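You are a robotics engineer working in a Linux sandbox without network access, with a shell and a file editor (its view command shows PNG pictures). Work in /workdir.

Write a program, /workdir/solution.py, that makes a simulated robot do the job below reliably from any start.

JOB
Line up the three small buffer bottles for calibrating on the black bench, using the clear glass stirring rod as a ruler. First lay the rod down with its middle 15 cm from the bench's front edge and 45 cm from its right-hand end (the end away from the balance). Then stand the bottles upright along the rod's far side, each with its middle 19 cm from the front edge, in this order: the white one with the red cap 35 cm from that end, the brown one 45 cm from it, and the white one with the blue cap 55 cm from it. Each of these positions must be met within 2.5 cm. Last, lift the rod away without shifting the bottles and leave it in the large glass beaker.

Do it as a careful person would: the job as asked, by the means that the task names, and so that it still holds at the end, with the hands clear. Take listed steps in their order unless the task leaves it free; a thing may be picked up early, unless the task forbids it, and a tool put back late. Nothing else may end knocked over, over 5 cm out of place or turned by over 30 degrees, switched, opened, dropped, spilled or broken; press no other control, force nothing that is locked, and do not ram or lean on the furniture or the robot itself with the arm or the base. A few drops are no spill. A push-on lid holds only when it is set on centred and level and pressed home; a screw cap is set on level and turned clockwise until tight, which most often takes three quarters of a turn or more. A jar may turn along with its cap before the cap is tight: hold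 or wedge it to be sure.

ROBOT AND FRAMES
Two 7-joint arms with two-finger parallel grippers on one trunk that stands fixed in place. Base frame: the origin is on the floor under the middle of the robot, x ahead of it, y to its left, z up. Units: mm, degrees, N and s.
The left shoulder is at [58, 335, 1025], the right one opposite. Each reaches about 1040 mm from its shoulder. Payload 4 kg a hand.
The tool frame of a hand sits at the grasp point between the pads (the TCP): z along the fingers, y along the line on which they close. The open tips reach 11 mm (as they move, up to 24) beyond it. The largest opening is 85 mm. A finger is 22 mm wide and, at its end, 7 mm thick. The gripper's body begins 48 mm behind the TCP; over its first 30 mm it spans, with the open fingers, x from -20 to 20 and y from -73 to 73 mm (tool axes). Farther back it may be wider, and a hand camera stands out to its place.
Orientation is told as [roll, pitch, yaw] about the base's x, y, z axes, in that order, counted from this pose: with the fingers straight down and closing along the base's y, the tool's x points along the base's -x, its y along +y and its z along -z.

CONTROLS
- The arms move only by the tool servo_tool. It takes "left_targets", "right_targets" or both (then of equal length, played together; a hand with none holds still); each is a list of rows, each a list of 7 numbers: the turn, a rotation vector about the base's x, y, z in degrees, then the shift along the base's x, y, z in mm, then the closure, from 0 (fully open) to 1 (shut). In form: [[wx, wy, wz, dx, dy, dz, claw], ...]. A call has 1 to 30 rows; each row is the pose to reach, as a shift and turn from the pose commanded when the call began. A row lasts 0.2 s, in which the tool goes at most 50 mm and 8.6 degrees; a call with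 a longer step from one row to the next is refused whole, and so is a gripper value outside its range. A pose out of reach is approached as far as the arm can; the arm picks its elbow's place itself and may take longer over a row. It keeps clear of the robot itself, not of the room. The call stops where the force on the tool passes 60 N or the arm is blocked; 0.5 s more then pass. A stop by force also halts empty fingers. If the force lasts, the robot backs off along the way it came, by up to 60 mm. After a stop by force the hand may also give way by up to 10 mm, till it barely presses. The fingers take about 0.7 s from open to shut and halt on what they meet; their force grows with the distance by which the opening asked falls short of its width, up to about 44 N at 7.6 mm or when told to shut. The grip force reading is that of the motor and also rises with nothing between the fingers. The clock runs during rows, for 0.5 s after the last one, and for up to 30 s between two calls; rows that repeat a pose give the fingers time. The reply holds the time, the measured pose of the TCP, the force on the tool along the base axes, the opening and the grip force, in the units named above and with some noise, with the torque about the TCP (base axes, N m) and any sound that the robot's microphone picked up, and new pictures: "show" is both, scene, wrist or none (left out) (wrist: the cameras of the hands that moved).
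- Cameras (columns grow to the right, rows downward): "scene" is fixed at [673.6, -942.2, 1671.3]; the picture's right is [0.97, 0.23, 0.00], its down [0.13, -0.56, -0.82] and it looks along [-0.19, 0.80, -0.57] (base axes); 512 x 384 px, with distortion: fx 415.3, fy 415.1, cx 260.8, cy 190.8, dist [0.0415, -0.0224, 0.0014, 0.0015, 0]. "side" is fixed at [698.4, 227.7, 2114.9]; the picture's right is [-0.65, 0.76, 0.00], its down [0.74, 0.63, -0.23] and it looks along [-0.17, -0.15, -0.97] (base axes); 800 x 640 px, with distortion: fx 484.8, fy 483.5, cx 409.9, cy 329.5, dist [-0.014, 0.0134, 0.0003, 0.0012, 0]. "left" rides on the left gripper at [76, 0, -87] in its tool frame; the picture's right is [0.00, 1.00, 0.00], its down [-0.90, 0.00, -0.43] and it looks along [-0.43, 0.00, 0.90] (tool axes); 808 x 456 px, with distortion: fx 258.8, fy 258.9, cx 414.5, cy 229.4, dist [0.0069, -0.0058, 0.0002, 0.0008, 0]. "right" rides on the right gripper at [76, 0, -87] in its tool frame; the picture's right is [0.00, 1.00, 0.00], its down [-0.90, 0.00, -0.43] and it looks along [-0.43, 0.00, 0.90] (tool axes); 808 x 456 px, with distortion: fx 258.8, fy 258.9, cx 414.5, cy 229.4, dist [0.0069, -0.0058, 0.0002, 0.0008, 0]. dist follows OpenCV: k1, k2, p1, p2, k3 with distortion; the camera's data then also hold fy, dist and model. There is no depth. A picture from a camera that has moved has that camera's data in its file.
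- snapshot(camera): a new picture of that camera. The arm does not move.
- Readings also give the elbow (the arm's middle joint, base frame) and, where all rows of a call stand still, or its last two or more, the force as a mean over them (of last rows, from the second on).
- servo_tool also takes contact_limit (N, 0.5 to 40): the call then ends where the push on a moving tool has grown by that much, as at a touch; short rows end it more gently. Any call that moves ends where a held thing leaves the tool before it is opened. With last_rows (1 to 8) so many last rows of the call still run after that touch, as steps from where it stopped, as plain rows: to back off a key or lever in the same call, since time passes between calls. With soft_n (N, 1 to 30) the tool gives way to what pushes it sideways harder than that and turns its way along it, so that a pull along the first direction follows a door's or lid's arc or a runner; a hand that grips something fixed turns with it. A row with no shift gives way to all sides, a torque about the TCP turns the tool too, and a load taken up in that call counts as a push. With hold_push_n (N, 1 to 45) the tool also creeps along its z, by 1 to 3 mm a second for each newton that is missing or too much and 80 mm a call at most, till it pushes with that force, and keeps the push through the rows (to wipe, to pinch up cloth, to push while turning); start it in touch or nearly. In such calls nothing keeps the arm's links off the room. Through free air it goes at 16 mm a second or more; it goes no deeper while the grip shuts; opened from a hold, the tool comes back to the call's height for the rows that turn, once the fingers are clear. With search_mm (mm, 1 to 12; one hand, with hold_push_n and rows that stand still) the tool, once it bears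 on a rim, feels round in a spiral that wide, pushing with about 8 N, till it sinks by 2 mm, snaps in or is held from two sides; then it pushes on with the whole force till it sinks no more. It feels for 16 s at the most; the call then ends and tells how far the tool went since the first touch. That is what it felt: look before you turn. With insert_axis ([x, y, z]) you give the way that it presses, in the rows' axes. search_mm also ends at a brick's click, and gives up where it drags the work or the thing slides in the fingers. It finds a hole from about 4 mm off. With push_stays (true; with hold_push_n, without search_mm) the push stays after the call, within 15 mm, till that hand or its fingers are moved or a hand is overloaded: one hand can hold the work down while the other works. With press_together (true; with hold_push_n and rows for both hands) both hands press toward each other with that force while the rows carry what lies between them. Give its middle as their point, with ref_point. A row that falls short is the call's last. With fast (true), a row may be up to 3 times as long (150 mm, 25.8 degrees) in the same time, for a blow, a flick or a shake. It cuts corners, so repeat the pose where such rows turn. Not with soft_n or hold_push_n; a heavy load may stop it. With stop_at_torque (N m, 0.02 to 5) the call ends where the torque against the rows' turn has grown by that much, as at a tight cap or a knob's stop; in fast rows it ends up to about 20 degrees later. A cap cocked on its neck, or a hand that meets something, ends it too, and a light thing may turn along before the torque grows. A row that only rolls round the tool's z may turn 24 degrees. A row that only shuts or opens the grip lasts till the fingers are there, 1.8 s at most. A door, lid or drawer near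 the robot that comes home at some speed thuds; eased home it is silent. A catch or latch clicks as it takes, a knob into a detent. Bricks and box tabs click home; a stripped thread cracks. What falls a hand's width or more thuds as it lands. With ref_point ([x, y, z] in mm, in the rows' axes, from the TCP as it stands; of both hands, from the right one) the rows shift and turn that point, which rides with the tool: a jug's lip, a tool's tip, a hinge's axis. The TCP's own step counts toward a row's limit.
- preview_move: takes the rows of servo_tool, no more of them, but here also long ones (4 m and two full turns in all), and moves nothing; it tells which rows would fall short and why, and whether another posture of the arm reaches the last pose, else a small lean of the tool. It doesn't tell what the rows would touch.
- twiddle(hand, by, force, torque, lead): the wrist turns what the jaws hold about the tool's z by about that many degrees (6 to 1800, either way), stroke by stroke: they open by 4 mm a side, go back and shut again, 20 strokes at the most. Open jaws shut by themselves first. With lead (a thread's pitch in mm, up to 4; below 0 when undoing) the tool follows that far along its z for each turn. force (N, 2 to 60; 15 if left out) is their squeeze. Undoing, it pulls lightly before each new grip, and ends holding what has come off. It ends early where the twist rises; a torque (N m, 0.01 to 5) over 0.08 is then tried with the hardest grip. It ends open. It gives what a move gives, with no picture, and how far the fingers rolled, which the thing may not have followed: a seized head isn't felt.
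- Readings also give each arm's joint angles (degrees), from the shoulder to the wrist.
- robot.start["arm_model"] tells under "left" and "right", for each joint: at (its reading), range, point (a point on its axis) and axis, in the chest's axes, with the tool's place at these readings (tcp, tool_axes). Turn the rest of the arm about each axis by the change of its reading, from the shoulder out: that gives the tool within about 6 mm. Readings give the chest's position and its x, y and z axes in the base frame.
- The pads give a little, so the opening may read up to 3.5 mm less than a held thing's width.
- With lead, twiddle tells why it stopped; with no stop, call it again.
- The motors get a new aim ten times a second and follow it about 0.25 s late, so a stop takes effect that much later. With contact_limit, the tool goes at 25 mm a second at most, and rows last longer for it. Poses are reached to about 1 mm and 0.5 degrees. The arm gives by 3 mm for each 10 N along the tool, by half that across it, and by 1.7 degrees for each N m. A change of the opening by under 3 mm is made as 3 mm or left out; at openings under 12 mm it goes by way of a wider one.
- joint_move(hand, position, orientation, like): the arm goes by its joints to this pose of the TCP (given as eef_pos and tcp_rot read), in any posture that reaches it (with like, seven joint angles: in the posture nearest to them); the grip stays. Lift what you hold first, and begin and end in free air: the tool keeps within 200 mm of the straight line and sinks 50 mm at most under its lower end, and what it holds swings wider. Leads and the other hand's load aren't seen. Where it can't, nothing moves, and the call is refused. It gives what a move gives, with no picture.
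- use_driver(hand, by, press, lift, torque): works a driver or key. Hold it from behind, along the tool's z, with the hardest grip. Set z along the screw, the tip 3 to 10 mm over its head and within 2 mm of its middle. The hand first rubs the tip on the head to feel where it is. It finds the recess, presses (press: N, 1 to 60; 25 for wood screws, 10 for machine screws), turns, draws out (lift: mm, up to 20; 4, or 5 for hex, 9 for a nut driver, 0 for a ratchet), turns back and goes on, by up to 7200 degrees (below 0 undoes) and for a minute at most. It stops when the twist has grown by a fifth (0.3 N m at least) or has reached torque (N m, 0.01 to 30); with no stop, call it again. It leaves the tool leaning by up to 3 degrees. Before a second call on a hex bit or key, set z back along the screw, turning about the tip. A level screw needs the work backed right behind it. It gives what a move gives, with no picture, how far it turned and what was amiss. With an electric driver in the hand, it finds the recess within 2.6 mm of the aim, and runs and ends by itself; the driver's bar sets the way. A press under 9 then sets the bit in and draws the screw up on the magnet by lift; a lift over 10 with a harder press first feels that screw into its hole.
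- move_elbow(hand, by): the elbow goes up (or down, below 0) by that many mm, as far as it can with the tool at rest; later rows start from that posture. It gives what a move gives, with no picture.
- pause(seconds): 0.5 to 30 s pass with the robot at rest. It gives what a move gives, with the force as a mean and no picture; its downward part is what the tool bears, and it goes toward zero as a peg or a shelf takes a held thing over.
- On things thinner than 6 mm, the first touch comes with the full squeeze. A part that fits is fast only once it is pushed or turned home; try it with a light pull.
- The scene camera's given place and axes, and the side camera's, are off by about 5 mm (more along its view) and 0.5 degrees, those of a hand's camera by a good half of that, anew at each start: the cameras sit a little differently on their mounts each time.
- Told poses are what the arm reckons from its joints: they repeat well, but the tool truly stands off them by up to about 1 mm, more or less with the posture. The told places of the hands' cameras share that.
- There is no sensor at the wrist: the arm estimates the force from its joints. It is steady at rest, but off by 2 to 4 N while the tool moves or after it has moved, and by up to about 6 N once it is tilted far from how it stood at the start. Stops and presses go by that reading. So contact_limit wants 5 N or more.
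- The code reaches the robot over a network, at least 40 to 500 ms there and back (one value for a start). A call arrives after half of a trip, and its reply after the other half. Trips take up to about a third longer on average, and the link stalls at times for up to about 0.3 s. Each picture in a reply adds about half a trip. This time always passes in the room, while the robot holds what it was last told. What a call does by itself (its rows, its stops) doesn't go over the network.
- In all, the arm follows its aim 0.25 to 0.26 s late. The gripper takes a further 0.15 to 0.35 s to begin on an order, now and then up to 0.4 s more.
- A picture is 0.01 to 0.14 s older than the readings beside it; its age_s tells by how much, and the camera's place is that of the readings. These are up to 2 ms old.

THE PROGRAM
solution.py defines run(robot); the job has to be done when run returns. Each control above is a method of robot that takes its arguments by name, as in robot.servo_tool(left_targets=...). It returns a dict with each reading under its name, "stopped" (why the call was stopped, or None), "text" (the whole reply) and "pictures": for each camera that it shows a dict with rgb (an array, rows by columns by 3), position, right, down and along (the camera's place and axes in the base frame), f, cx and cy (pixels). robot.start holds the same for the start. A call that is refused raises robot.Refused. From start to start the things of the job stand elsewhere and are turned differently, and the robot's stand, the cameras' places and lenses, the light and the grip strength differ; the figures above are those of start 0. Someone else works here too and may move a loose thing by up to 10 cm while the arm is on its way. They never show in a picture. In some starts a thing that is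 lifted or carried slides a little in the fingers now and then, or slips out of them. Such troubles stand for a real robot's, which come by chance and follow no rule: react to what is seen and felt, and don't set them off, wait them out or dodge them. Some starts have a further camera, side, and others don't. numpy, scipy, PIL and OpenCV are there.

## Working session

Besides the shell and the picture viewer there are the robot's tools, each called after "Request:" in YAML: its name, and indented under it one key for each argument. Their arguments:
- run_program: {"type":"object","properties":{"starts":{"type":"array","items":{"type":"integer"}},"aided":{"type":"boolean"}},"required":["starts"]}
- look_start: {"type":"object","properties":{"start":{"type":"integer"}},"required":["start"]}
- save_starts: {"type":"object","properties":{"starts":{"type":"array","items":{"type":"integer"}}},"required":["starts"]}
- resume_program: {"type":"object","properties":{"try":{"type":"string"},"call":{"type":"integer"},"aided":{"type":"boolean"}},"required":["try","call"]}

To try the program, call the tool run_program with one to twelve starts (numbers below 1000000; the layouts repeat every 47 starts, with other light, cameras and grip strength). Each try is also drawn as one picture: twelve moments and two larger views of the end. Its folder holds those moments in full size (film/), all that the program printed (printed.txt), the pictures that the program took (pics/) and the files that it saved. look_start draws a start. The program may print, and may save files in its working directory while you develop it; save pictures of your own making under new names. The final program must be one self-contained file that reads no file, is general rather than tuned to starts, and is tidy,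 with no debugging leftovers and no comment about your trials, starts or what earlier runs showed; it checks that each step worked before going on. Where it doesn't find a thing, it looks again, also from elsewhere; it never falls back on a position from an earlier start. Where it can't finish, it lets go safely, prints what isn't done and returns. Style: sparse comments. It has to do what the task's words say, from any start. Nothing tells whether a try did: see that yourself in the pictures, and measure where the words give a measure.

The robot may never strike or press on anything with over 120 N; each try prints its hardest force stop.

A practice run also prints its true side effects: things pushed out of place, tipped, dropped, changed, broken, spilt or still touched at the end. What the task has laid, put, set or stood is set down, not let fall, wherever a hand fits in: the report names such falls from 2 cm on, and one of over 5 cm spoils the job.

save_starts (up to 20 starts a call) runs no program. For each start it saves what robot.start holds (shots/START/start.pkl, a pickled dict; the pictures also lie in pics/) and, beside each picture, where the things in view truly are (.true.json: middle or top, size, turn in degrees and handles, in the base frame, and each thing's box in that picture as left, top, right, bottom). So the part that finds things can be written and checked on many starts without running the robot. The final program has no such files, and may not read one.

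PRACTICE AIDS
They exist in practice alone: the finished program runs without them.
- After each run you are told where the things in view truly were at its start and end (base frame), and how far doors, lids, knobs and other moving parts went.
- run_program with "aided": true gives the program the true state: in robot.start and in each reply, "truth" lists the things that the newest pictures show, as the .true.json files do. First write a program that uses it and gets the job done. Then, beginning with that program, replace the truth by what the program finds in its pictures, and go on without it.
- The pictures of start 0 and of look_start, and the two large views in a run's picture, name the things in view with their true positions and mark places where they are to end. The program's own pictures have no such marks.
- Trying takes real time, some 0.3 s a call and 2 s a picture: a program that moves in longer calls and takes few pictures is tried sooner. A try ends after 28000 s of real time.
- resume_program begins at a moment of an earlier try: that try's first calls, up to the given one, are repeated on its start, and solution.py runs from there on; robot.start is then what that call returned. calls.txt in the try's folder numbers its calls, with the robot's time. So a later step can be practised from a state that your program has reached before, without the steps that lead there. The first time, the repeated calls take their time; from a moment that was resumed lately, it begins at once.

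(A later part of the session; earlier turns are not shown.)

Request:
run_program:
  starts: [135,136,137,138,139,140,141,142,143,144,145,146]

```text
start 135: the program ran to its end; ended at 312 s after 144 calls; force stops 0; side effects: none; picture: runs/019_start135/film.png
truly, at the start (base frame, mm): stirring rod middle [779.0, -170.0, 838.0], turned 90.0 degrees; balance bench top top [810.0, 50.0, 835.0], turned 0.0 degrees; acid buffer bottle middle [916.0, -185.0, 900.0], turned -115.0 degrees; neutral buffer bottle middle [910.0, -100.0, 900.0], turned 0.0 degrees; alkaline buffer bottle middle [905.0, 81.0, 900.0], turned 29.0 degrees; large beaker middle [840.0, 357.0, 908.0], turned 50.0 degrees
truly, at the end (base frame, mm): stirring rod middle [857.0, 343.0, 943.0], turned 147.0 degrees; balance bench top top [810.0, 50.0, 835.0], turned 0.0 degrees; acid buffer bottle middle [777.0, -96.0, 900.0], turned -137.0 degrees; neutral buffer bottle middle [779.0, 5.0, 900.0], turned -6.0 degrees; alkaline buffer bottle middle [775.0, 105.0, 900.0], turned 43.0 degrees; large beaker middle [840.0, 357.0, 908.0], turned 50.0 degrees; bench balance tare key middle [753.0, 571.0, 939.0], slid to -0.0 (shut 0.0, open 2.0)
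truly, parts that move: bench balance tare key slides from 0 (shut) to 2 (open) mm: -0 at the start, -0 to -0 on the way, -0 at the end; spares drawer slides from 0 (shut) to 350 (open) mm: 0 at the start, 0 to 0 on the way, 0 at the end
Trying again: the rod is not where it was

start 136: the program ran to its end; ended at 261 s after 125 calls; force stops 0; side effects: none; picture: runs/019_start136/film.png
truly, at the start (base frame, mm): stirring rod middle [764.0, -268.0, 838.0], turned 90.0 degrees; balance bench top top [760.0, 0.0, 835.0], turned 0.0 degrees; acid buffer bottle middle [868.0, -274.0, 900.0], turned -32.0 degrees; neutral buffer bottle middle [860.0, -150.0, 900.0], turned 0.0 degrees; alkaline buffer bottle middle [896.0, 26.0, 900.0], turned 151.0 degrees; large beaker middle [600.0, 237.0, 908.0], turned -96.0 degrees
truly, at the end (base frame, mm): stirring rod middle [602.0, 259.0, 942.0], turned 84.0 degrees; balance bench top top [760.0, 0.0, 835.0], turned 0.0 degrees; acid buffer bottle middle [723.0, -148.0, 900.0], turned -21.0 degrees; neutral buffer bottle middle [724.0, -48.0, 900.0], turned 10.0 degrees; alkaline buffer bottle middle [724.0, 53.0, 900.0], turned 178.0 degrees; large beaker middle [600.0, 237.0, 908.0], turned -96.0 degrees; bench balance tare key middle [703.0, 521.0, 939.0], slid to -0.0 (shut 0.0, open 2.0)
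truly, parts that move: bench balance tare key slides from 0 (shut) to 2 (open) mm: -0 at the start, -0 to -0 on the way, -0 at the end

start 137: the program ran to its end; ended at 461 s after 187 calls; force stops 0; side effects: none; picture: runs/019_start137/film.png
truly, at the start (base frame, mm): stirring rod middle [721.0, -172.0, 838.0], turned 90.0 degrees; balance bench top top [760.0, 50.0, 835.0], turned 0.0 degrees; acid buffer bottle middle [868.0, -196.0, 900.0], turned 20.0 degrees; neutral buffer bottle middle [872.0, -105.0, 900.0], turned 127.0 degrees; alkaline buffer bottle middle [840.0, 222.0, 900.0], turned -56.0 degrees; large beaker middle [760.0, 396.0, 908.0], turned -166.0 degrees
truly, at the end (base frame, mm): stirring rod middle [768.0, 417.0, 943.0], turned 61.0 degrees; balance bench top top [760.0, 50.0, 835.0], turned 0.0 degrees; acid buffer bottle middle [728.0, -95.0, 900.0], turned 30.0 degrees; neutral buffer bottle middle [728.0, 5.0, 900.0], turned 139.0 degrees; alkaline buffer bottle middle [726.0, 103.0, 900.0], turned -68.0 degrees; large beaker middle [760.0, 396.0, 908.0], turned -166.0 degrees; bench balance tare key middle [703.0, 571.0, 939.0], slid to -0.0 (shut 0.0, open 2.0)
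truly, parts that move: bench balance tare key slides from 0 (shut) to 2 (open) mm: -0 at the start, -0 to -0 on the way, -0 at the end; spares drawer slides from 0 (shut) to 350 (open) mm: 0 at the start, 0 to 0 on the way, 0 at the end; weighing drawer slides from 0 (shut) to 350 (open) mm: 0 at the start, 0 to 0 on the way, 0 at the end
Trying again: the rod is not where it was

start 138: the program ran to its end; ended at 337 s after 163 calls; force stops 0; side effects: none; picture: runs/019_start138/film.png
truly, at the start (base frame, mm): stirring rod middle [821.0, -161.0, 838.0], turned 90.0 degrees; balance bench top top [810.0, 100.0, 835.0], turned 0.0 degrees; acid buffer bottle middle [887.0, -177.0, 900.0], turned -81.0 degrees; neutral buffer bottle middle [913.0, -29.0, 900.0], turned -86.0 degrees; alkaline buffer bottle middle [907.0, 141.0, 900.0], turned -60.0 degrees; large beaker middle [938.0, 359.0, 908.0], turned -106.0 degrees
truly, at the end (base frame, mm): stirring rod middle [957.0, 371.0, 943.0], turned 31.0 degrees; balance bench top top [810.0, 100.0, 835.0], turned 0.0 degrees; acid buffer bottle middle [776.0, -49.0, 900.0], turned -85.0 degrees; neutral buffer bottle middle [779.0, 52.0, 900.0], turned -93.0 degrees; alkaline buffer bottle middle [777.0, 152.0, 900.0], turned -91.0 degrees; large beaker middle [938.0, 359.0, 908.0], turned -106.0 degrees
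truly, parts that move: bench balance tare key slides from 0 (shut) to 2 (open) mm: -0 at the start, -0 to -0 on the way, -0 at the end; spares drawer slides from 0 (shut) to 350 (open) mm: 0 at the start, 0 to 0 on the way, 0 at the end
Trying again: stopped in row 5 (right hand): the held thing left the tool; the commanded pose is now the measured one

start 139: the program ran to its end; ended at 326 s after 160 calls; force stops 0; side effects: none; picture: runs/019_start139/film.png
truly, at the start (base frame, mm): stirring rod middle [697.0, -281.0, 838.0], turned 90.0 degrees; balance bench top top [760.0, 0.0, 835.0], turned 0.0 degrees; acid buffer bottle middle [860.0, -284.0, 900.0], turned -76.0 degrees; neutral buffer bottle middle [879.0, -191.0, 900.0], turned 69.0 degrees; alkaline buffer bottle middle [840.0, 26.0, 900.0], turned -124.0 degrees; large beaker middle [592.0, 358.0, 908.0], turned -49.0 degrees
truly, at the end (base frame, mm): stirring rod middle [589.0, 380.0, 943.0], turned 90.0 degrees; balance bench top top [760.0, 0.0, 835.0], turned 0.0 degrees; acid buffer bottle middle [728.0, -145.0, 900.0], turned -64.0 degrees; neutral buffer bottle middle [729.0, -45.0, 900.0], turned 79.0 degrees; alkaline buffer bottle middle [727.0, 55.0, 900.0], turned -123.0 degrees; large beaker middle [592.0, 358.0, 908.0], turned -49.0 degrees; bench balance tare key middle [703.0, 521.0, 939.0], slid to -0.0 (shut 0.0, open 2.0)
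truly, parts that move: bench balance tare key slides from 0 (shut) to 2 (open) mm: -0 at the start, -0 to -0 on the way, -0 at the end
Trying again: stopped in row 14 (right hand): the held thing left the tool; the commanded pose is now the measured one
Trying again: stopped in row 6 (left hand): the held thing left the tool; the commanded pose is now the measured one

start 140: the program ran to its end; ended at 318 s after 146 calls; force stops 0; side effects: none; picture: runs/019_start140/film.png
truly, at the start (base frame, mm): stirring rod middle [756.0, -236.0, 838.0], turned 90.0 degrees; balance bench top top [760.0, 50.0, 835.0], turned 0.0 degrees; acid buffer bottle middle [852.0, -197.0, 900.0], turned 141.0 degrees; neutral buffer bottle middle [860.0, -100.0, 900.0], turned 0.0 degrees; alkaline buffer bottle middle [840.0, 127.0, 900.0], turned -168.0 degrees; large beaker middle [711.0, 388.0, 908.0], turned 19.0 degrees
truly, at the end (base frame, mm): stirring rod middle [715.0, 410.0, 943.0], turned 77.0 degrees; balance bench top top [760.0, 50.0, 835.0], turned 0.0 degrees; acid buffer bottle middle [723.0, -101.0, 900.0], turned 150.0 degrees; neutral buffer bottle middle [725.0, -2.0, 900.0], turned 10.0 degrees; alkaline buffer bottle middle [725.0, 101.0, 900.0], turned -172.0 degrees; large beaker middle [711.0, 388.0, 908.0], turned 19.0 degrees; bench balance tare key middle [703.0, 571.0, 939.0], slid to -0.0 (shut 0.0, open 2.0)
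truly, parts that move: bench balance tare key slides from 0 (shut) to 2 (open) mm: -0 at the start, -0 to -0 on the way, -0 at the end; spares drawer slides from 0 (shut) to 350 (open) mm: 0 at the start, 0 to 0 on the way, 0 at the end
Trying again: stopped in row 1 (left hand): the held thing left the tool; the commanded pose is now the measured one

start 141: the program ran to its end; ended at 286 s after 124 calls; force stops 0; side effects: none; picture: runs/019_start141/film.png
truly, at the start (base frame, mm): stirring rod middle [722.0, -202.0, 838.0], turned 90.0 degrees; balance bench top top [760.0, 50.0, 835.0], turned 0.0 degrees; acid buffer bottle middle [839.0, -180.0, 900.0], turned -29.0 degrees; neutral buffer bottle middle [859.0, -81.0, 900.0], turned 76.0 degrees; alkaline buffer bottle middle [868.0, 58.0, 900.0], turned -17.0 degrees; large beaker middle [611.0, 419.0, 908.0], turned 176.0 degrees
truly, at the end (base frame, mm): stirring rod middle [617.0, 440.0, 943.0], turned 76.0 degrees; balance bench top top [760.0, 50.0, 835.0], turned 0.0 degrees; acid buffer bottle middle [725.0, -100.0, 900.0], turned -21.0 degrees; neutral buffer bottle middle [726.0, 0.0, 900.0], turned 86.0 degrees; alkaline buffer bottle middle [721.0, 100.0, 900.0], turned 13.0 degrees; large beaker middle [611.0, 419.0, 908.0], turned 176.0 degrees; bench balance tare key middle [703.0, 571.0, 939.0], slid to -0.0 (shut 0.0, open 2.0)
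truly, parts that move: bench balance tare key slides from 0 (shut) to 2 (open) mm: -0 at the start, -0 to -0 on the way, -0 at the end; spares drawer slides from 0 (shut) to 350 (open) mm: 0 at the start, 0 to 0 on the way, 0 at the end; weighing drawer slides from 0 (shut) to 350 (open) mm: 0 at the start, 0 to 0 on the way, 0 at the end

start 142: the program ran to its end; ended at 285 s after 141 calls; force stops 0; side effects: none; picture: runs/019_start142/film.png
truly, at the start (base frame, mm): stirring rod middle [765.0, -160.0, 838.0], turned 90.0 degrees; balance bench top top [760.0, 100.0, 835.0], turned 0.0 degrees; acid buffer bottle middle [836.0, -209.0, 900.0], turned -57.0 degrees; neutral buffer bottle middle [856.0, -73.0, 900.0], turned -118.0 degrees; alkaline buffer bottle middle [845.0, 258.0, 900.0], turned -41.0 degrees; large beaker middle [855.0, 453.0, 908.0], turned -61.0 degrees
truly, at the end (base frame, mm): stirring rod middle [867.0, 472.0, 943.0], turned 60.0 degrees; balance bench top top [760.0, 100.0, 835.0], turned 0.0 degrees; acid buffer bottle middle [729.0, -45.0, 900.0], turned -43.0 degrees; neutral buffer bottle middle [730.0, 53.0, 900.0], turned -121.0 degrees; alkaline buffer bottle middle [726.0, 153.0, 900.0], turned -50.0 degrees; large beaker middle [855.0, 453.0, 908.0], turned -61.0 degrees; bench balance tare key middle [703.0, 621.0, 939.0], slid to -0.0 (shut 0.0, open 2.0)
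truly, parts that move: bench balance tare key slides from 0 (shut) to 2 (open) mm: -0 at the start, -0 to -0 on the way, -0 at the end
Trying again: the rod is not where it was

start 143: the program ran to its end; ended at 300 s after 141 calls; force stops 0; side effects: none; picture: runs/019_start143/film.png
truly, at the start (base frame, mm): stirring rod middle [749.0, -152.0, 838.0], turned 90.0 degrees; balance bench top top [760.0, 100.0, 835.0], turned 0.0 degrees; acid buffer bottle middle [854.0, -152.0, 900.0], turned -92.0 degrees; neutral buffer bottle middle [860.0, -50.0, 900.0], turned 0.0 degrees; alkaline buffer bottle middle [884.0, 229.0, 900.0], turned 138.0 degrees; large beaker middle [888.0, 414.0, 908.0], turned 87.0 degrees
truly, at the end (base frame, mm): stirring rod middle [902.0, 432.0, 943.0], turned 48.0 degrees; balance bench top top [760.0, 100.0, 835.0], turned 0.0 degrees; acid buffer bottle middle [727.0, -49.0, 900.0], turned -81.0 degrees; neutral buffer bottle middle [727.0, 51.0, 900.0], turned -8.0 degrees; alkaline buffer bottle middle [722.0, 150.0, 900.0], turned 130.0 degrees; large beaker middle [888.0, 414.0, 908.0], turned 86.0 degrees; bench balance tare key middle [703.0, 621.0, 939.0], slid to -0.0 (shut 0.0, open 2.0)
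truly, parts that move: bench balance tare key slides from 0 (shut) to 2 (open) mm: -0 at the start, -0 to -0 on the way, -0 at the end; spares drawer slides from 0 (shut) to 350 (open) mm: 0 at the start, 0 to 0 on the way, 0 at the end
Trying again: stopped in row 5 (right hand): the held thing left the tool; the commanded pose is now the measured one

start 144: the program ran to its end; ended at 327 s after 146 calls; force stops 0; side effects: none; picture: runs/019_start144/film.png
truly, at the start (base frame, mm): stirring rod middle [746.0, -186.0, 838.0], turned 90.0 degrees; balance bench top top [760.0, 100.0, 835.0], turned 0.0 degrees; acid buffer bottle middle [830.0, -177.0, 900.0], turned 14.0 degrees; neutral buffer bottle middle [860.0, -50.0, 900.0], turned 0.0 degrees; alkaline buffer bottle middle [838.0, 318.0, 900.0], turned 4.0 degrees; large beaker middle [738.0, 332.0, 908.0], turned 91.0 degrees
truly, at the end (base frame, mm): stirring rod middle [749.0, 352.0, 943.0], turned 63.0 degrees; balance bench top top [760.0, 100.0, 835.0], turned 0.0 degrees; acid buffer bottle middle [725.0, -49.0, 900.0], turned 5.0 degrees; neutral buffer bottle middle [725.0, 52.0, 900.0], turned -4.0 degrees; alkaline buffer bottle middle [722.0, 152.0, 900.0], turned 4.0 degrees; large beaker middle [738.0, 332.0, 908.0], turned 91.0 degrees; bench balance tare key middle [703.0, 621.0, 939.0], slid to -0.0 (shut 0.0, open 2.0)
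truly, parts that move: bench balance tare key slides from 0 (shut) to 2 (open) mm: -0 at the start, -0 to -0 on the way, -0 at the end; spares drawer slides from 0 (shut) to 350 (open) mm: 0 at the start, 0 to 0 on the way, 0 at the end
Trying again: stopped in row 8 (right hand): the held thing left the tool; the commanded pose is now the measured one

start 145: the program ran to its end; ended at 255 s after 127 calls; force stops 0; side effects: none; picture: runs/019_start145/film.png
truly, at the start (base frame, mm): stirring rod middle [744.0, -225.0, 838.0], turned 90.0 degrees; balance bench top top [760.0, 50.0, 835.0], turned 0.0 degrees; acid buffer bottle middle [864.0, -192.0, 900.0], turned 150.0 degrees; neutral buffer bottle middle [875.0, -105.0, 900.0], turned 99.0 degrees; alkaline buffer bottle middle [844.0, 186.0, 900.0], turned 43.0 degrees; large beaker middle [632.0, 237.0, 908.0], turned 48.0 degrees
truly, at the end (base frame, mm): stirring rod middle [635.0, 259.0, 943.0], turned 88.0 degrees; balance bench top top [760.0, 50.0, 835.0], turned 0.0 degrees; acid buffer bottle middle [723.0, -100.0, 900.0], turned 159.0 degrees; neutral buffer bottle middle [724.0, -2.0, 900.0], turned 108.0 degrees; alkaline buffer bottle middle [725.0, 101.0, 900.0], turned 35.0 degrees; large beaker middle [632.0, 237.0, 908.0], turned 48.0 degrees; bench balance tare key middle [703.0, 571.0, 939.0], slid to -0.0 (shut 0.0, open 2.0)
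truly, parts that move: bench balance tare key slides from 0 (shut) to 2 (open) mm: -0 at the start, -0 to -0 on the way, -0 at the end

start 146: the program ran to its end; ended at 326 s after 137 calls; force stops 0; side effects: none; picture: runs/019_start146/film.png
truly, at the start (base frame, mm): stirring rod middle [753.0, -307.0, 838.0], turned 90.0 degrees; balance bench top top [760.0, 0.0, 835.0], turned 0.0 degrees; acid buffer bottle middle [853.0, -353.0, 900.0], turned 32.0 degrees; neutral buffer bottle middle [843.0, -220.0, 900.0], turned -9.0 degrees; alkaline buffer bottle middle [828.0, 60.0, 900.0], turned 174.0 degrees; large beaker middle [626.0, 373.0, 908.0], turned -20.0 degrees
truly, at the end (base frame, mm): stirring rod middle [635.0, 394.0, 943.0], turned 75.0 degrees; balance bench top top [760.0, 0.0, 835.0], turned 0.0 degrees; acid buffer bottle middle [725.0, -148.0, 900.0], turned 49.0 degrees; neutral buffer bottle middle [727.0, -46.0, 900.0], turned 5.0 degrees; alkaline buffer bottle middle [725.0, 55.0, 900.0], turned 171.0 degrees; large beaker middle [626.0, 373.0, 908.0], turned -20.0 degrees; bench balance tare key middle [703.0, 521.0, 939.0], slid to -0.0 (shut 0.0, open 2.0)
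truly, parts that move: bench balance tare key slides from 0 (shut) to 2 (open) mm: -0 at the start, -0 to -0 on the way, -0 at the end; spares drawer slides from 0 (shut) to 350 (open) mm: 0 at the start, 0 to 0 on the way, 0 at the end
```

View /workdir/runs/019_start139/film.png

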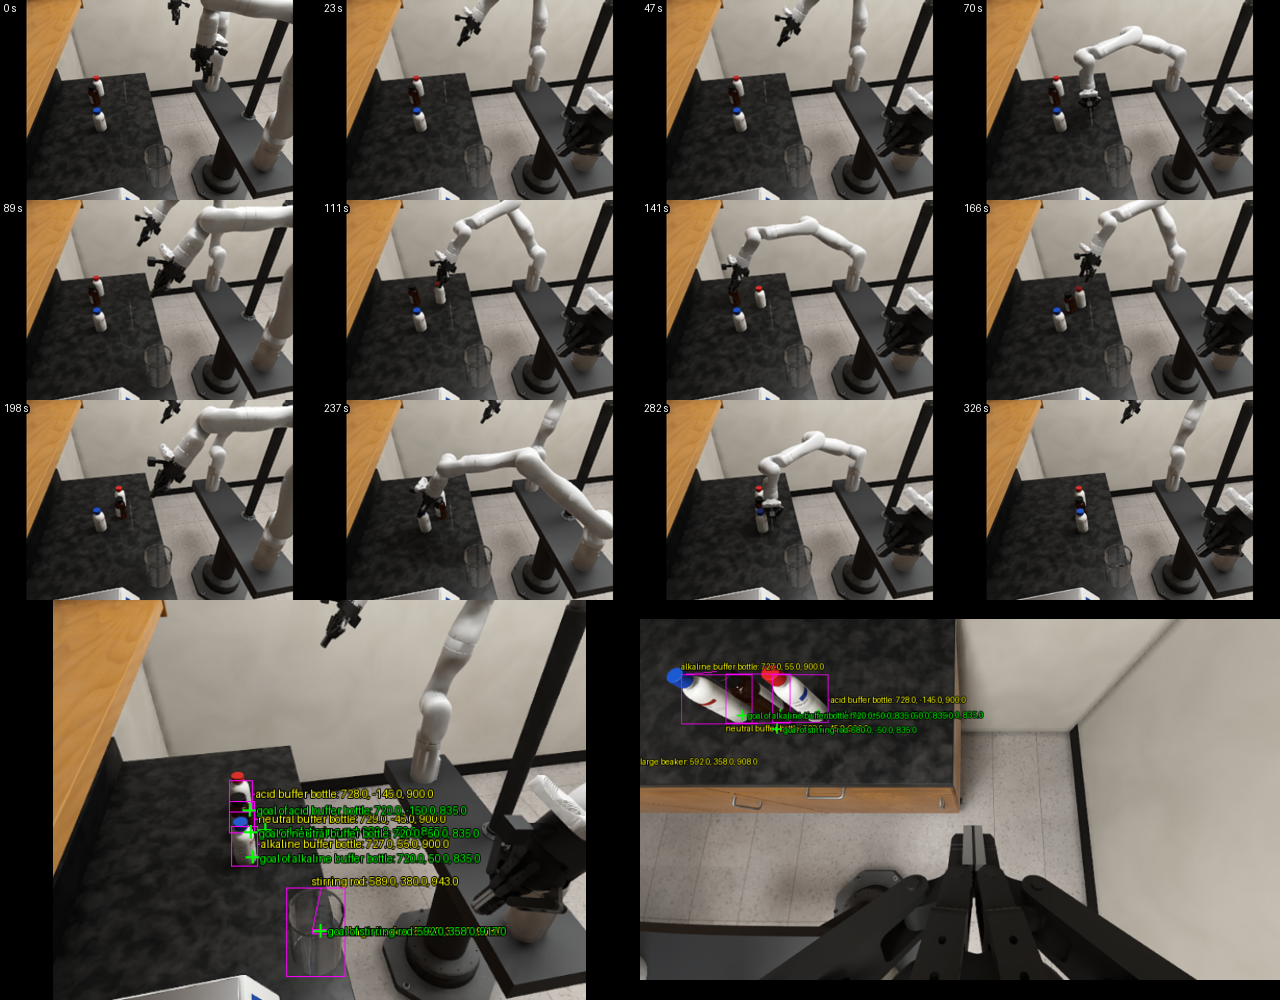

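```bash
cd /workdir && ls runs/019_start139 runs/019_start139/film runs/019_start139/pics | head -80; sed -n 1,40p runs/019_start139/calls.txt | cut -c1-220
```

```text
runs/019_start139:
calls.txt
film
film.png
pics
printed.txt
solution.py

runs/019_start139/film:
00_0s.png
01_23s.png
02_47s.png
03_70s.png
04_89s.png
05_111s.png
06_141s.png
07_166s.png
08_198s.png
09_237s.png
10_282s.png
11_326s.png

runs/019_start139/pics:
000_left.json
000_left.png
000_right.json
000_right.png
000_scene.json
000_scene.png
000_side.json
000_side.png
007_left.json
007_left.png
008_right.json
008_right.png
020_left.json
020_left.png
021_right.json
021_right.png
027_right.json
027_right.png
030_right.json
030_right.png
034_right.json
034_right.png
051_left.json
051_left.png
052_right.json
052_right.png
056_right.json
056_right.png
058_right.json
058_right.png
061_right.json
061_right.png
075_left.json
075_left.png
076_right.json
076_right.png
080_right.json
080_right.png
082_right.json
082_right.png
085_right.json
085_right.png
095_left.json
095_left.png
096_right.json
096_right.png
100_right.json
100_right.png
103_right.json
103_right.png
105_right.json
105_right.png
118_left.json
118_left.png
119_right.json
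119_right.png
123_left.json
1 3.4 s servo_tool
2 7.9 s servo_tool
3 11.3 s servo_tool
4 15.0 s servo_tool
5 15.2 s snapshot
6 15.6 s snapshot
7 22.9 s servo_tool
8 25.0 s servo_tool
9 26.6 s servo_tool
10 31.1 s servo_tool
11 32.5 s servo_tool
12 34.6 s servo_tool
13 36.6 s servo_tool
14 40.3 s servo_tool
15 40.4 s snapshot
16 40.7 s snapshot
17 47.2 s servo_tool
18 50.8 s servo_tool
19 52.5 s servo_tool
20 52.6 s snapshot
21 53.9 s servo_tool
22 56.8 s servo_tool
23 57.0 s snapshot
24 60.1 s servo_tool
25 60.9 s servo_tool
26 61.1 s snapshot
27 63.4 s servo_tool
28 65.0 s servo_tool
29 69.9 s servo_tool
30 71.2 s servo_tool
31 74.6 s servo_tool
32 75.9 s servo_tool
33 77.6 s servo_tool
34 78.4 s servo_tool
35 80.3 s servo_tool
36 82.0 s servo_tool
37 85.7 s servo_tool
38 88.5 s servo_tool
39 88.7 s snapshot
40 89.0 s snapshot
```

Request:
run_program:
  starts: [147,148,149,150,151,152,153,154,155,156,157,158]

```text
start 147: the program ran to its end; ended at 294 s after 143 calls; force stops 0; side effects: none; picture: runs/020_start147/film.png
truly, at the start (base frame, mm): stirring rod middle [763.0, -346.0, 838.0], turned 90.0 degrees; balance bench top top [760.0, 0.0, 835.0], turned 0.0 degrees; acid buffer bottle middle [831.0, -350.0, 900.0], turned -43.0 degrees; neutral buffer bottle middle [859.0, -218.0, 900.0], turned 169.0 degrees; alkaline buffer bottle middle [844.0, 17.0, 900.0], turned -136.0 degrees; large beaker middle [665.0, 185.0, 908.0], turned 160.0 degrees
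truly, at the end (base frame, mm): stirring rod middle [665.0, 207.0, 943.0], turned 91.0 degrees; balance bench top top [760.0, 0.0, 835.0], turned 0.0 degrees; acid buffer bottle middle [731.0, -145.0, 900.0], turned -26.0 degrees; neutral buffer bottle middle [728.0, -44.0, 900.0], turned -146.0 degrees; alkaline buffer bottle middle [729.0, 55.0, 900.0], turned -145.0 degrees; large beaker middle [665.0, 185.0, 908.0], turned 160.0 degrees; bench balance tare key middle [703.0, 521.0, 939.0], slid to -0.0 (shut 0.0, open 2.0)
truly, parts that move: bench balance tare key slides from 0 (shut) to 2 (open) mm: -0 at the start, -0 to -0 on the way, -0 at the end; spares drawer slides from 0 (shut) to 350 (open) mm: 0 at the start, 0 to 0 on the way, 0 at the end
Trying again: the rod is not where it was

start 148: the program ran to its end; ended at 270 s after 126 calls; force stops 0; side effects: none; picture: runs/020_start148/film.png
truly, at the start (base frame, mm): stirring rod middle [791.0, -230.0, 838.0], turned 90.0 degrees; balance bench top top [760.0, 50.0, 835.0], turned 0.0 degrees; acid buffer bottle middle [868.0, -205.0, 900.0], turned -35.0 degrees; neutral buffer bottle middle [877.0, -114.0, 900.0], turned 55.0 degrees; alkaline buffer bottle middle [846.0, 174.0, 900.0], turned 177.0 degrees; large beaker middle [588.0, 455.0, 908.0], turned -27.0 degrees
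truly, at the end (base frame, mm): stirring rod middle [586.0, 477.0, 943.0], turned 91.0 degrees; balance bench top top [760.0, 50.0, 835.0], turned 0.0 degrees; acid buffer bottle middle [721.0, -103.0, 900.0], turned -25.0 degrees; neutral buffer bottle middle [721.0, -3.0, 900.0], turned 36.0 degrees; alkaline buffer bottle middle [726.0, 99.0, 900.0], turned 170.0 degrees; large beaker middle [588.0, 455.0, 908.0], turned -27.0 degrees; bench balance tare key middle [703.0, 571.0, 939.0], slid to -0.0 (shut 0.0, open 2.0)
truly, parts that move: bench balance tare key slides from 0 (shut) to 2 (open) mm: -0 at the start, -0 to -0 on the way, -0 at the end; spares drawer slides from 0 (shut) to 350 (open) mm: 0 at the start, 0 to 0 on the way, 0 at the end; weighing drawer slides from 0 (shut) to 350 (open) mm: 0 at the start, 0 to 0 on the way, 0 at the end

start 149: the program ran to its end; ended at 292 s after 128 calls; force stops 0; side effects: none; picture: runs/020_start149/film.png
truly, at the start (base frame, mm): stirring rod middle [694.0, -114.0, 838.0], turned 90.0 degrees; balance bench top top [760.0, 100.0, 835.0], turned 0.0 degrees; acid buffer bottle middle [849.0, -155.0, 900.0], turned 12.0 degrees; neutral buffer bottle middle [877.0, -26.0, 900.0], turned -14.0 degrees; alkaline buffer bottle middle [848.0, 172.0, 900.0], turned -70.0 degrees; large beaker middle [717.0, 456.0, 908.0], turned -69.0 degrees
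truly, at the end (base frame, mm): stirring rod middle [719.0, 479.0, 943.0], turned 77.0 degrees; balance bench top top [760.0, 100.0, 835.0], turned 0.0 degrees; acid buffer bottle middle [730.0, -45.0, 900.0], turned 22.0 degrees; neutral buffer bottle middle [729.0, 55.0, 900.0], turned -19.0 degrees; alkaline buffer bottle middle [725.0, 157.0, 900.0], turned -74.0 degrees; large beaker middle [717.0, 456.0, 908.0], turned -69.0 degrees; bench balance tare key middle [703.0, 621.0, 939.0], slid to -0.0 (shut 0.0, open 2.0)
truly, parts that move: bench balance tare key slides from 0 (shut) to 2 (open) mm: -0 at the start, -0 to -0 on the way, -0 at the end; spares drawer slides from 0 (shut) to 350 (open) mm: 0 at the start, 0 to 0 on the way, 0 at the end

start 150: the program ran to its end; ended at 290 s after 129 calls; force stops 0; side effects: none; picture: runs/020_start150/film.png
truly, at the start (base frame, mm): stirring rod middle [713.0, -185.0, 838.0], turned 90.0 degrees; balance bench top top [760.0, 50.0, 835.0], turned 0.0 degrees; acid buffer bottle middle [858.0, -181.0, 900.0], turned -86.0 degrees; neutral buffer bottle middle [860.0, -100.0, 900.0], turned 0.0 degrees; alkaline buffer bottle middle [833.0, 240.0, 900.0], turned -143.0 degrees; large beaker middle [623.0, 272.0, 908.0], turned 169.0 degrees
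truly, at the end (base frame, mm): stirring rod middle [627.0, 294.0, 943.0], turned 86.0 degrees; balance bench top top [760.0, 50.0, 835.0], turned 0.0 degrees; acid buffer bottle middle [724.0, -98.0, 900.0], turned -77.0 degrees; neutral buffer bottle middle [725.0, 2.0, 900.0], turned 10.0 degrees; alkaline buffer bottle middle [722.0, 104.0, 900.0], turned -155.0 degrees; large beaker middle [623.0, 272.0, 908.0], turned 169.0 degrees; bench balance tare key middle [703.0, 571.0, 939.0], slid to -0.0 (shut 0.0, open 2.0)
truly, parts that move: bench balance tare key slides from 0 (shut) to 2 (open) mm: -0 at the start, -0 to -0 on the way, -0 at the end; spares drawer slides from 0 (shut) to 350 (open) mm: 0 at the start, 0 to 0 on the way, 0 at the end

start 151: the program ran to its end; ended at 337 s after 160 calls; force stops 0; side effects: none; picture: runs/020_start151/film.png
truly, at the start (base frame, mm): stirring rod middle [721.0, -223.0, 838.0], turned 90.0 degrees; balance bench top top [760.0, 50.0, 835.0], turned 0.0 degrees; acid buffer bottle middle [860.0, -192.0, 900.0], turned 179.0 degrees; neutral buffer bottle middle [890.0, -112.0, 900.0], turned -17.0 degrees; alkaline buffer bottle middle [856.0, 50.0, 900.0], turned 166.0 degrees; large beaker middle [687.0, 415.0, 908.0], turned -90.0 degrees
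truly, at the end (base frame, mm): stirring rod middle [690.0, 437.0, 943.0], turned 75.0 degrees; balance bench top top [760.0, 50.0, 835.0], turned 0.0 degrees; acid buffer bottle middle [726.0, -99.0, 900.0], turned -172.0 degrees; neutral buffer bottle middle [726.0, 0.0, 900.0], turned -33.0 degrees; alkaline buffer bottle middle [725.0, 100.0, 900.0], turned -170.0 degrees; large beaker middle [687.0, 415.0, 908.0], turned -90.0 degrees; bench balance tare key middle [703.0, 571.0, 939.0], slid to -0.0 (shut 0.0, open 2.0)
truly, parts that move: bench balance tare key slides from 0 (shut) to 2 (open) mm: -0 at the start, -0 to -0 on the way, -0 at the end; spares drawer slides from 0 (shut) to 350 (open) mm: 0 at the start, 0 to 0 on the way, 0 at the end
Trying again: stopped in row 7 (right hand): the held thing left the tool; the commanded pose is now the measured one
Trying again: the rod is not where it was

start 152: the program ran to its end; ended at 269 s after 130 calls; force stops 0; side effects: none; picture: runs/020_start152/film.png
truly, at the start (base frame, mm): stirring rod middle [725.0, -263.0, 838.0], turned 90.0 degrees; balance bench top top [760.0, 50.0, 835.0], turned 0.0 degrees; acid buffer bottle middle [870.0, -254.0, 900.0], turned 60.0 degrees; neutral buffer bottle middle [877.0, -154.0, 900.0], turned -173.0 degrees; alkaline buffer bottle middle [862.0, 90.0, 900.0], turned 157.0 degrees; large beaker middle [804.0, 395.0, 908.0], turned -155.0 degrees
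truly, at the end (base frame, mm): stirring rod middle [818.0, 413.0, 943.0], turned 57.0 degrees; balance bench top top [760.0, 50.0, 835.0], turned 0.0 degrees; acid buffer bottle middle [729.0, -100.0, 900.0], turned 74.0 degrees; neutral buffer bottle middle [729.0, 0.0, 900.0], turned -174.0 degrees; alkaline buffer bottle middle [727.0, 100.0, 900.0], turned 155.0 degrees; large beaker middle [804.0, 395.0, 908.0], turned -155.0 degrees; bench balance tare key middle [703.0, 571.0, 939.0], slid to -0.0 (shut 0.0, open 2.0)
truly, parts that move: bench balance tare key slides from 0 (shut) to 2 (open) mm: -0 at the start, -0 to -0 on the way, -0 at the end; spares drawer slides from 0 (shut) to 350 (open) mm: 0 at the start, 0 to 0 on the way, 0 at the end; weighing drawer slides from 0 (shut) to 350 (open) mm: 0 at the start, 0 to 0 on the way, 0 at the end

start 153: the program ran to its end; ended at 270 s after 126 calls; force stops 0; side effects: none; picture: runs/020_start153/film.png
truly, at the start (base frame, mm): stirring rod middle [710.0, -177.0, 838.0], turned 90.0 degrees; balance bench top top [810.0, 50.0, 835.0], turned 0.0 degrees; acid buffer bottle middle [881.0, -208.0, 900.0], turned 122.0 degrees; neutral buffer bottle middle [903.0, -70.0, 900.0], turned -97.0 degrees; alkaline buffer bottle middle [873.0, 128.0, 900.0], turned 137.0 degrees; large beaker middle [858.0, 362.0, 908.0], turned 18.0 degrees
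truly, at the end (base frame, mm): stirring rod middle [873.0, 378.0, 942.0], turned 47.0 degrees; balance bench top top [810.0, 50.0, 835.0], turned 0.0 degrees; acid buffer bottle middle [773.0, -101.0, 900.0], turned 132.0 degrees; neutral buffer bottle middle [776.0, 1.0, 900.0], turned -104.0 degrees; alkaline buffer bottle middle [777.0, 103.0, 900.0], turned 134.0 degrees; large beaker middle [858.0, 362.0, 908.0], turned 18.0 degrees; bench balance tare key middle [753.0, 571.0, 939.0], slid to -0.0 (shut 0.0, open 2.0)
truly, parts that move: bench balance tare key slides from 0 (shut) to 2 (open) mm: -0 at the start, -0 to -0 on the way, -0 at the end; spares drawer slides from 0 (shut) to 350 (open) mm: 0 at the start, 0 to 0 on the way, 0 at the end; weighing drawer slides from 0 (shut) to 350 (open) mm: 0 at the start, 0 to 0 on the way, 0 at the end

start 154: the program ran to its end; ended at 280 s after 142 calls; force stops 0; side effects: none; picture: runs/020_start154/film.png
truly, at the start (base frame, mm): stirring rod middle [848.0, -197.0, 838.0], turned 90.0 degrees; balance bench top top [810.0, 50.0, 835.0], turned 0.0 degrees; acid buffer bottle middle [909.0, -204.0, 900.0], turned 17.0 degrees; neutral buffer bottle middle [930.0, -97.0, 900.0], turned -146.0 degrees; alkaline buffer bottle middle [893.0, 117.0, 900.0], turned 132.0 degrees; large beaker middle [790.0, 346.0, 908.0], turned 137.0 degrees
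truly, at the end (base frame, mm): stirring rod middle [801.0, 365.0, 943.0], turned 58.0 degrees; balance bench top top [810.0, 50.0, 835.0], turned 0.0 degrees; acid buffer bottle middle [778.0, -96.0, 900.0], turned -3.0 degrees; neutral buffer bottle middle [777.0, 4.0, 900.0], turned -151.0 degrees; alkaline buffer bottle middle [776.0, 104.0, 900.0], turned 113.0 degrees; large beaker middle [790.0, 346.0, 908.0], turned 137.0 degrees; bench balance tare key middle [753.0, 571.0, 939.0], slid to -0.0 (shut 0.0, open 2.0)
truly, parts that move: bench balance tare key slides from 0 (shut) to 2 (open) mm: -0 at the start, -0 to -0 on the way, -0 at the end; spares drawer slides from 0 (shut) to 350 (open) mm: 0 at the start, 0 to 0 on the way, 0 at the end; weighing drawer slides from 0 (shut) to 350 (open) mm: 0 at the start, 0 to 0 on the way, 0 at the end
Trying again: the rod is not where it was

start 155: the program ran to its end; ended at 330 s after 165 calls; force stops 0; side effects: none; picture: runs/020_start155/film.png
truly, at the start (base frame, mm): stirring rod middle [749.0, -170.0, 838.0], turned 90.0 degrees; balance bench top top [760.0, 100.0, 835.0], turned 0.0 degrees; acid buffer bottle middle [859.0, -175.0, 900.0], turned 160.0 degrees; neutral buffer bottle middle [860.0, -50.0, 900.0], turned 0.0 degrees; alkaline buffer bottle middle [878.0, 154.0, 900.0], turned 56.0 degrees; large beaker middle [667.0, 455.0, 908.0], turned 135.0 degrees
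truly, at the end (base frame, mm): stirring rod middle [666.0, 477.0, 943.0], turned 89.0 degrees; balance bench top top [760.0, 100.0, 835.0], turned 0.0 degrees; acid buffer bottle middle [726.0, -48.0, 900.0], turned 172.0 degrees; neutral buffer bottle middle [727.0, 52.0, 900.0], turned -4.0 degrees; alkaline buffer bottle middle [722.0, 152.0, 900.0], turned 94.0 degrees; large beaker middle [667.0, 455.0, 908.0], turned 135.0 degrees; bench balance tare key middle [703.0, 621.0, 939.0], slid to -0.0 (shut 0.0, open 2.0)
truly, parts that move: bench balance tare key slides from 0 (shut) to 2 (open) mm: -0 at the start, -0 to -0 on the way, -0 at the end; spares drawer slides from 0 (shut) to 350 (open) mm: 0 at the start, 0 to 0 on the way, 0 at the end
Trying again: stopped in row 5 (left hand): the held thing left the tool; the commanded pose is now the measured one
Trying again: stopped in row 5 (left hand): the held thing left the tool; the commanded pose is now the measured one

start 156: the program ran to its end; ended at 303 s after 129 calls; force stops 0; side effects: none; picture: runs/020_start156/film.png
truly, at the start (base frame, mm): stirring rod middle [803.0, -228.0, 838.0], turned 90.0 degrees; balance bench top top [760.0, 50.0, 835.0], turned 0.0 degrees; acid buffer bottle middle [850.0, -250.0, 900.0], turned 0.0 degrees; neutral buffer bottle middle [869.0, -128.0, 900.0], turned -21.0 degrees; alkaline buffer bottle middle [832.0, 112.0, 900.0], turned -155.0 degrees; large beaker middle [771.0, 345.0, 908.0], turned 84.0 degrees
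truly, at the end (base frame, mm): stirring rod middle [788.0, 330.0, 943.0], turned 136.0 degrees; balance bench top top [760.0, 50.0, 835.0], turned 0.0 degrees; acid buffer bottle middle [727.0, -103.0, 900.0], turned 13.0 degrees; neutral buffer bottle middle [726.0, -3.0, 900.0], turned -8.0 degrees; alkaline buffer bottle middle [726.0, 96.0, 900.0], turned -137.0 degrees; large beaker middle [771.0, 345.0, 908.0], turned 84.0 degrees; bench balance tare key middle [703.0, 571.0, 939.0], slid to -0.0 (shut 0.0, open 2.0)
truly, parts that move: bench balance tare key slides from 0 (shut) to 2 (open) mm: -0 at the start, -0 to -0 on the way, -0 at the end; spares drawer slides from 0 (shut) to 350 (open) mm: 0 at the start, 0 to 0 on the way, 0 at the end

start 157: the program ran to its end; ended at 270 s after 127 calls; force stops 0; side effects: none; picture: runs/020_start157/film.png
truly, at the start (base frame, mm): stirring rod middle [708.0, -256.0, 838.0], turned 90.0 degrees; balance bench top top [760.0, 0.0, 835.0], turned 0.0 degrees; acid buffer bottle middle [865.0, -223.0, 900.0], turned -170.0 degrees; neutral buffer bottle middle [860.0, -132.0, 900.0], turned -106.0 degrees; alkaline buffer bottle middle [879.0, 212.0, 900.0], turned 150.0 degrees; large beaker middle [606.0, 322.0, 908.0], turned -74.0 degrees
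truly, at the end (base frame, mm): stirring rod middle [607.0, 344.0, 943.0], turned 90.0 degrees; balance bench top top [760.0, 0.0, 835.0], turned 0.0 degrees; acid buffer bottle middle [724.0, -148.0, 900.0], turned -162.0 degrees; neutral buffer bottle middle [727.0, -48.0, 900.0], turned -97.0 degrees; alkaline buffer bottle middle [723.0, 53.0, 900.0], turned 166.0 degrees; large beaker middle [606.0, 322.0, 908.0], turned -75.0 degrees; bench balance tare key middle [703.0, 521.0, 939.0], slid to -0.0 (shut 0.0, open 2.0)
truly, parts that move: bench balance tare key slides from 0 (shut) to 2 (open) mm: -0 at the start, -0 to -0 on the way, -0 at the end; spares drawer slides from 0 (shut) to 350 (open) mm: 0 at the start, 0 to 0 on the way, 0 at the end; weighing drawer slides from 0 (shut) to 350 (open) mm: 0 at the start, 0 to 0 on the way, 0 at the end

start 158: the program ran to its end; ended at 261 s after 128 calls; force stops 0; side effects: none; picture: runs/020_start158/film.png
truly, at the start (base frame, mm): stirring rod middle [755.0, -215.0, 838.0], turned 90.0 degrees; balance bench top top [810.0, 50.0, 835.0], turned 0.0 degrees; acid buffer bottle middle [917.0, -259.0, 900.0], turned -2.0 degrees; neutral buffer bottle middle [911.0, -117.0, 900.0], turned 100.0 degrees; alkaline buffer bottle middle [898.0, 95.0, 900.0], turned 57.0 degrees; large beaker middle [809.0, 346.0, 908.0], turned 120.0 degrees
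truly, at the end (base frame, mm): stirring rod middle [825.0, 361.0, 943.0], turned 43.0 degrees; balance bench top top [810.0, 50.0, 835.0], turned 0.0 degrees; acid buffer bottle middle [775.0, -99.0, 900.0], turned -18.0 degrees; neutral buffer bottle middle [777.0, 0.0, 900.0], turned 95.0 degrees; alkaline buffer bottle middle [773.0, 99.0, 900.0], turned 70.0 degrees; large beaker middle [809.0, 346.0, 908.0], turned 120.0 degrees; bench balance tare key middle [753.0, 571.0, 939.0], slid to -0.0 (shut 0.0, open 2.0)
truly, parts that move: bench balance tare key slides from 0 (shut) to 2 (open) mm: -0 at the start, -0 to -0 on the way, -0 at the end; spares drawer slides from 0 (shut) to 350 (open) mm: 0 at the start, 0 to 0 on the way, 0 at the end; weighing drawer slides from 0 (shut) to 350 (open) mm: 0 at the start, 0 to 0 on the way, 0 at the end
```

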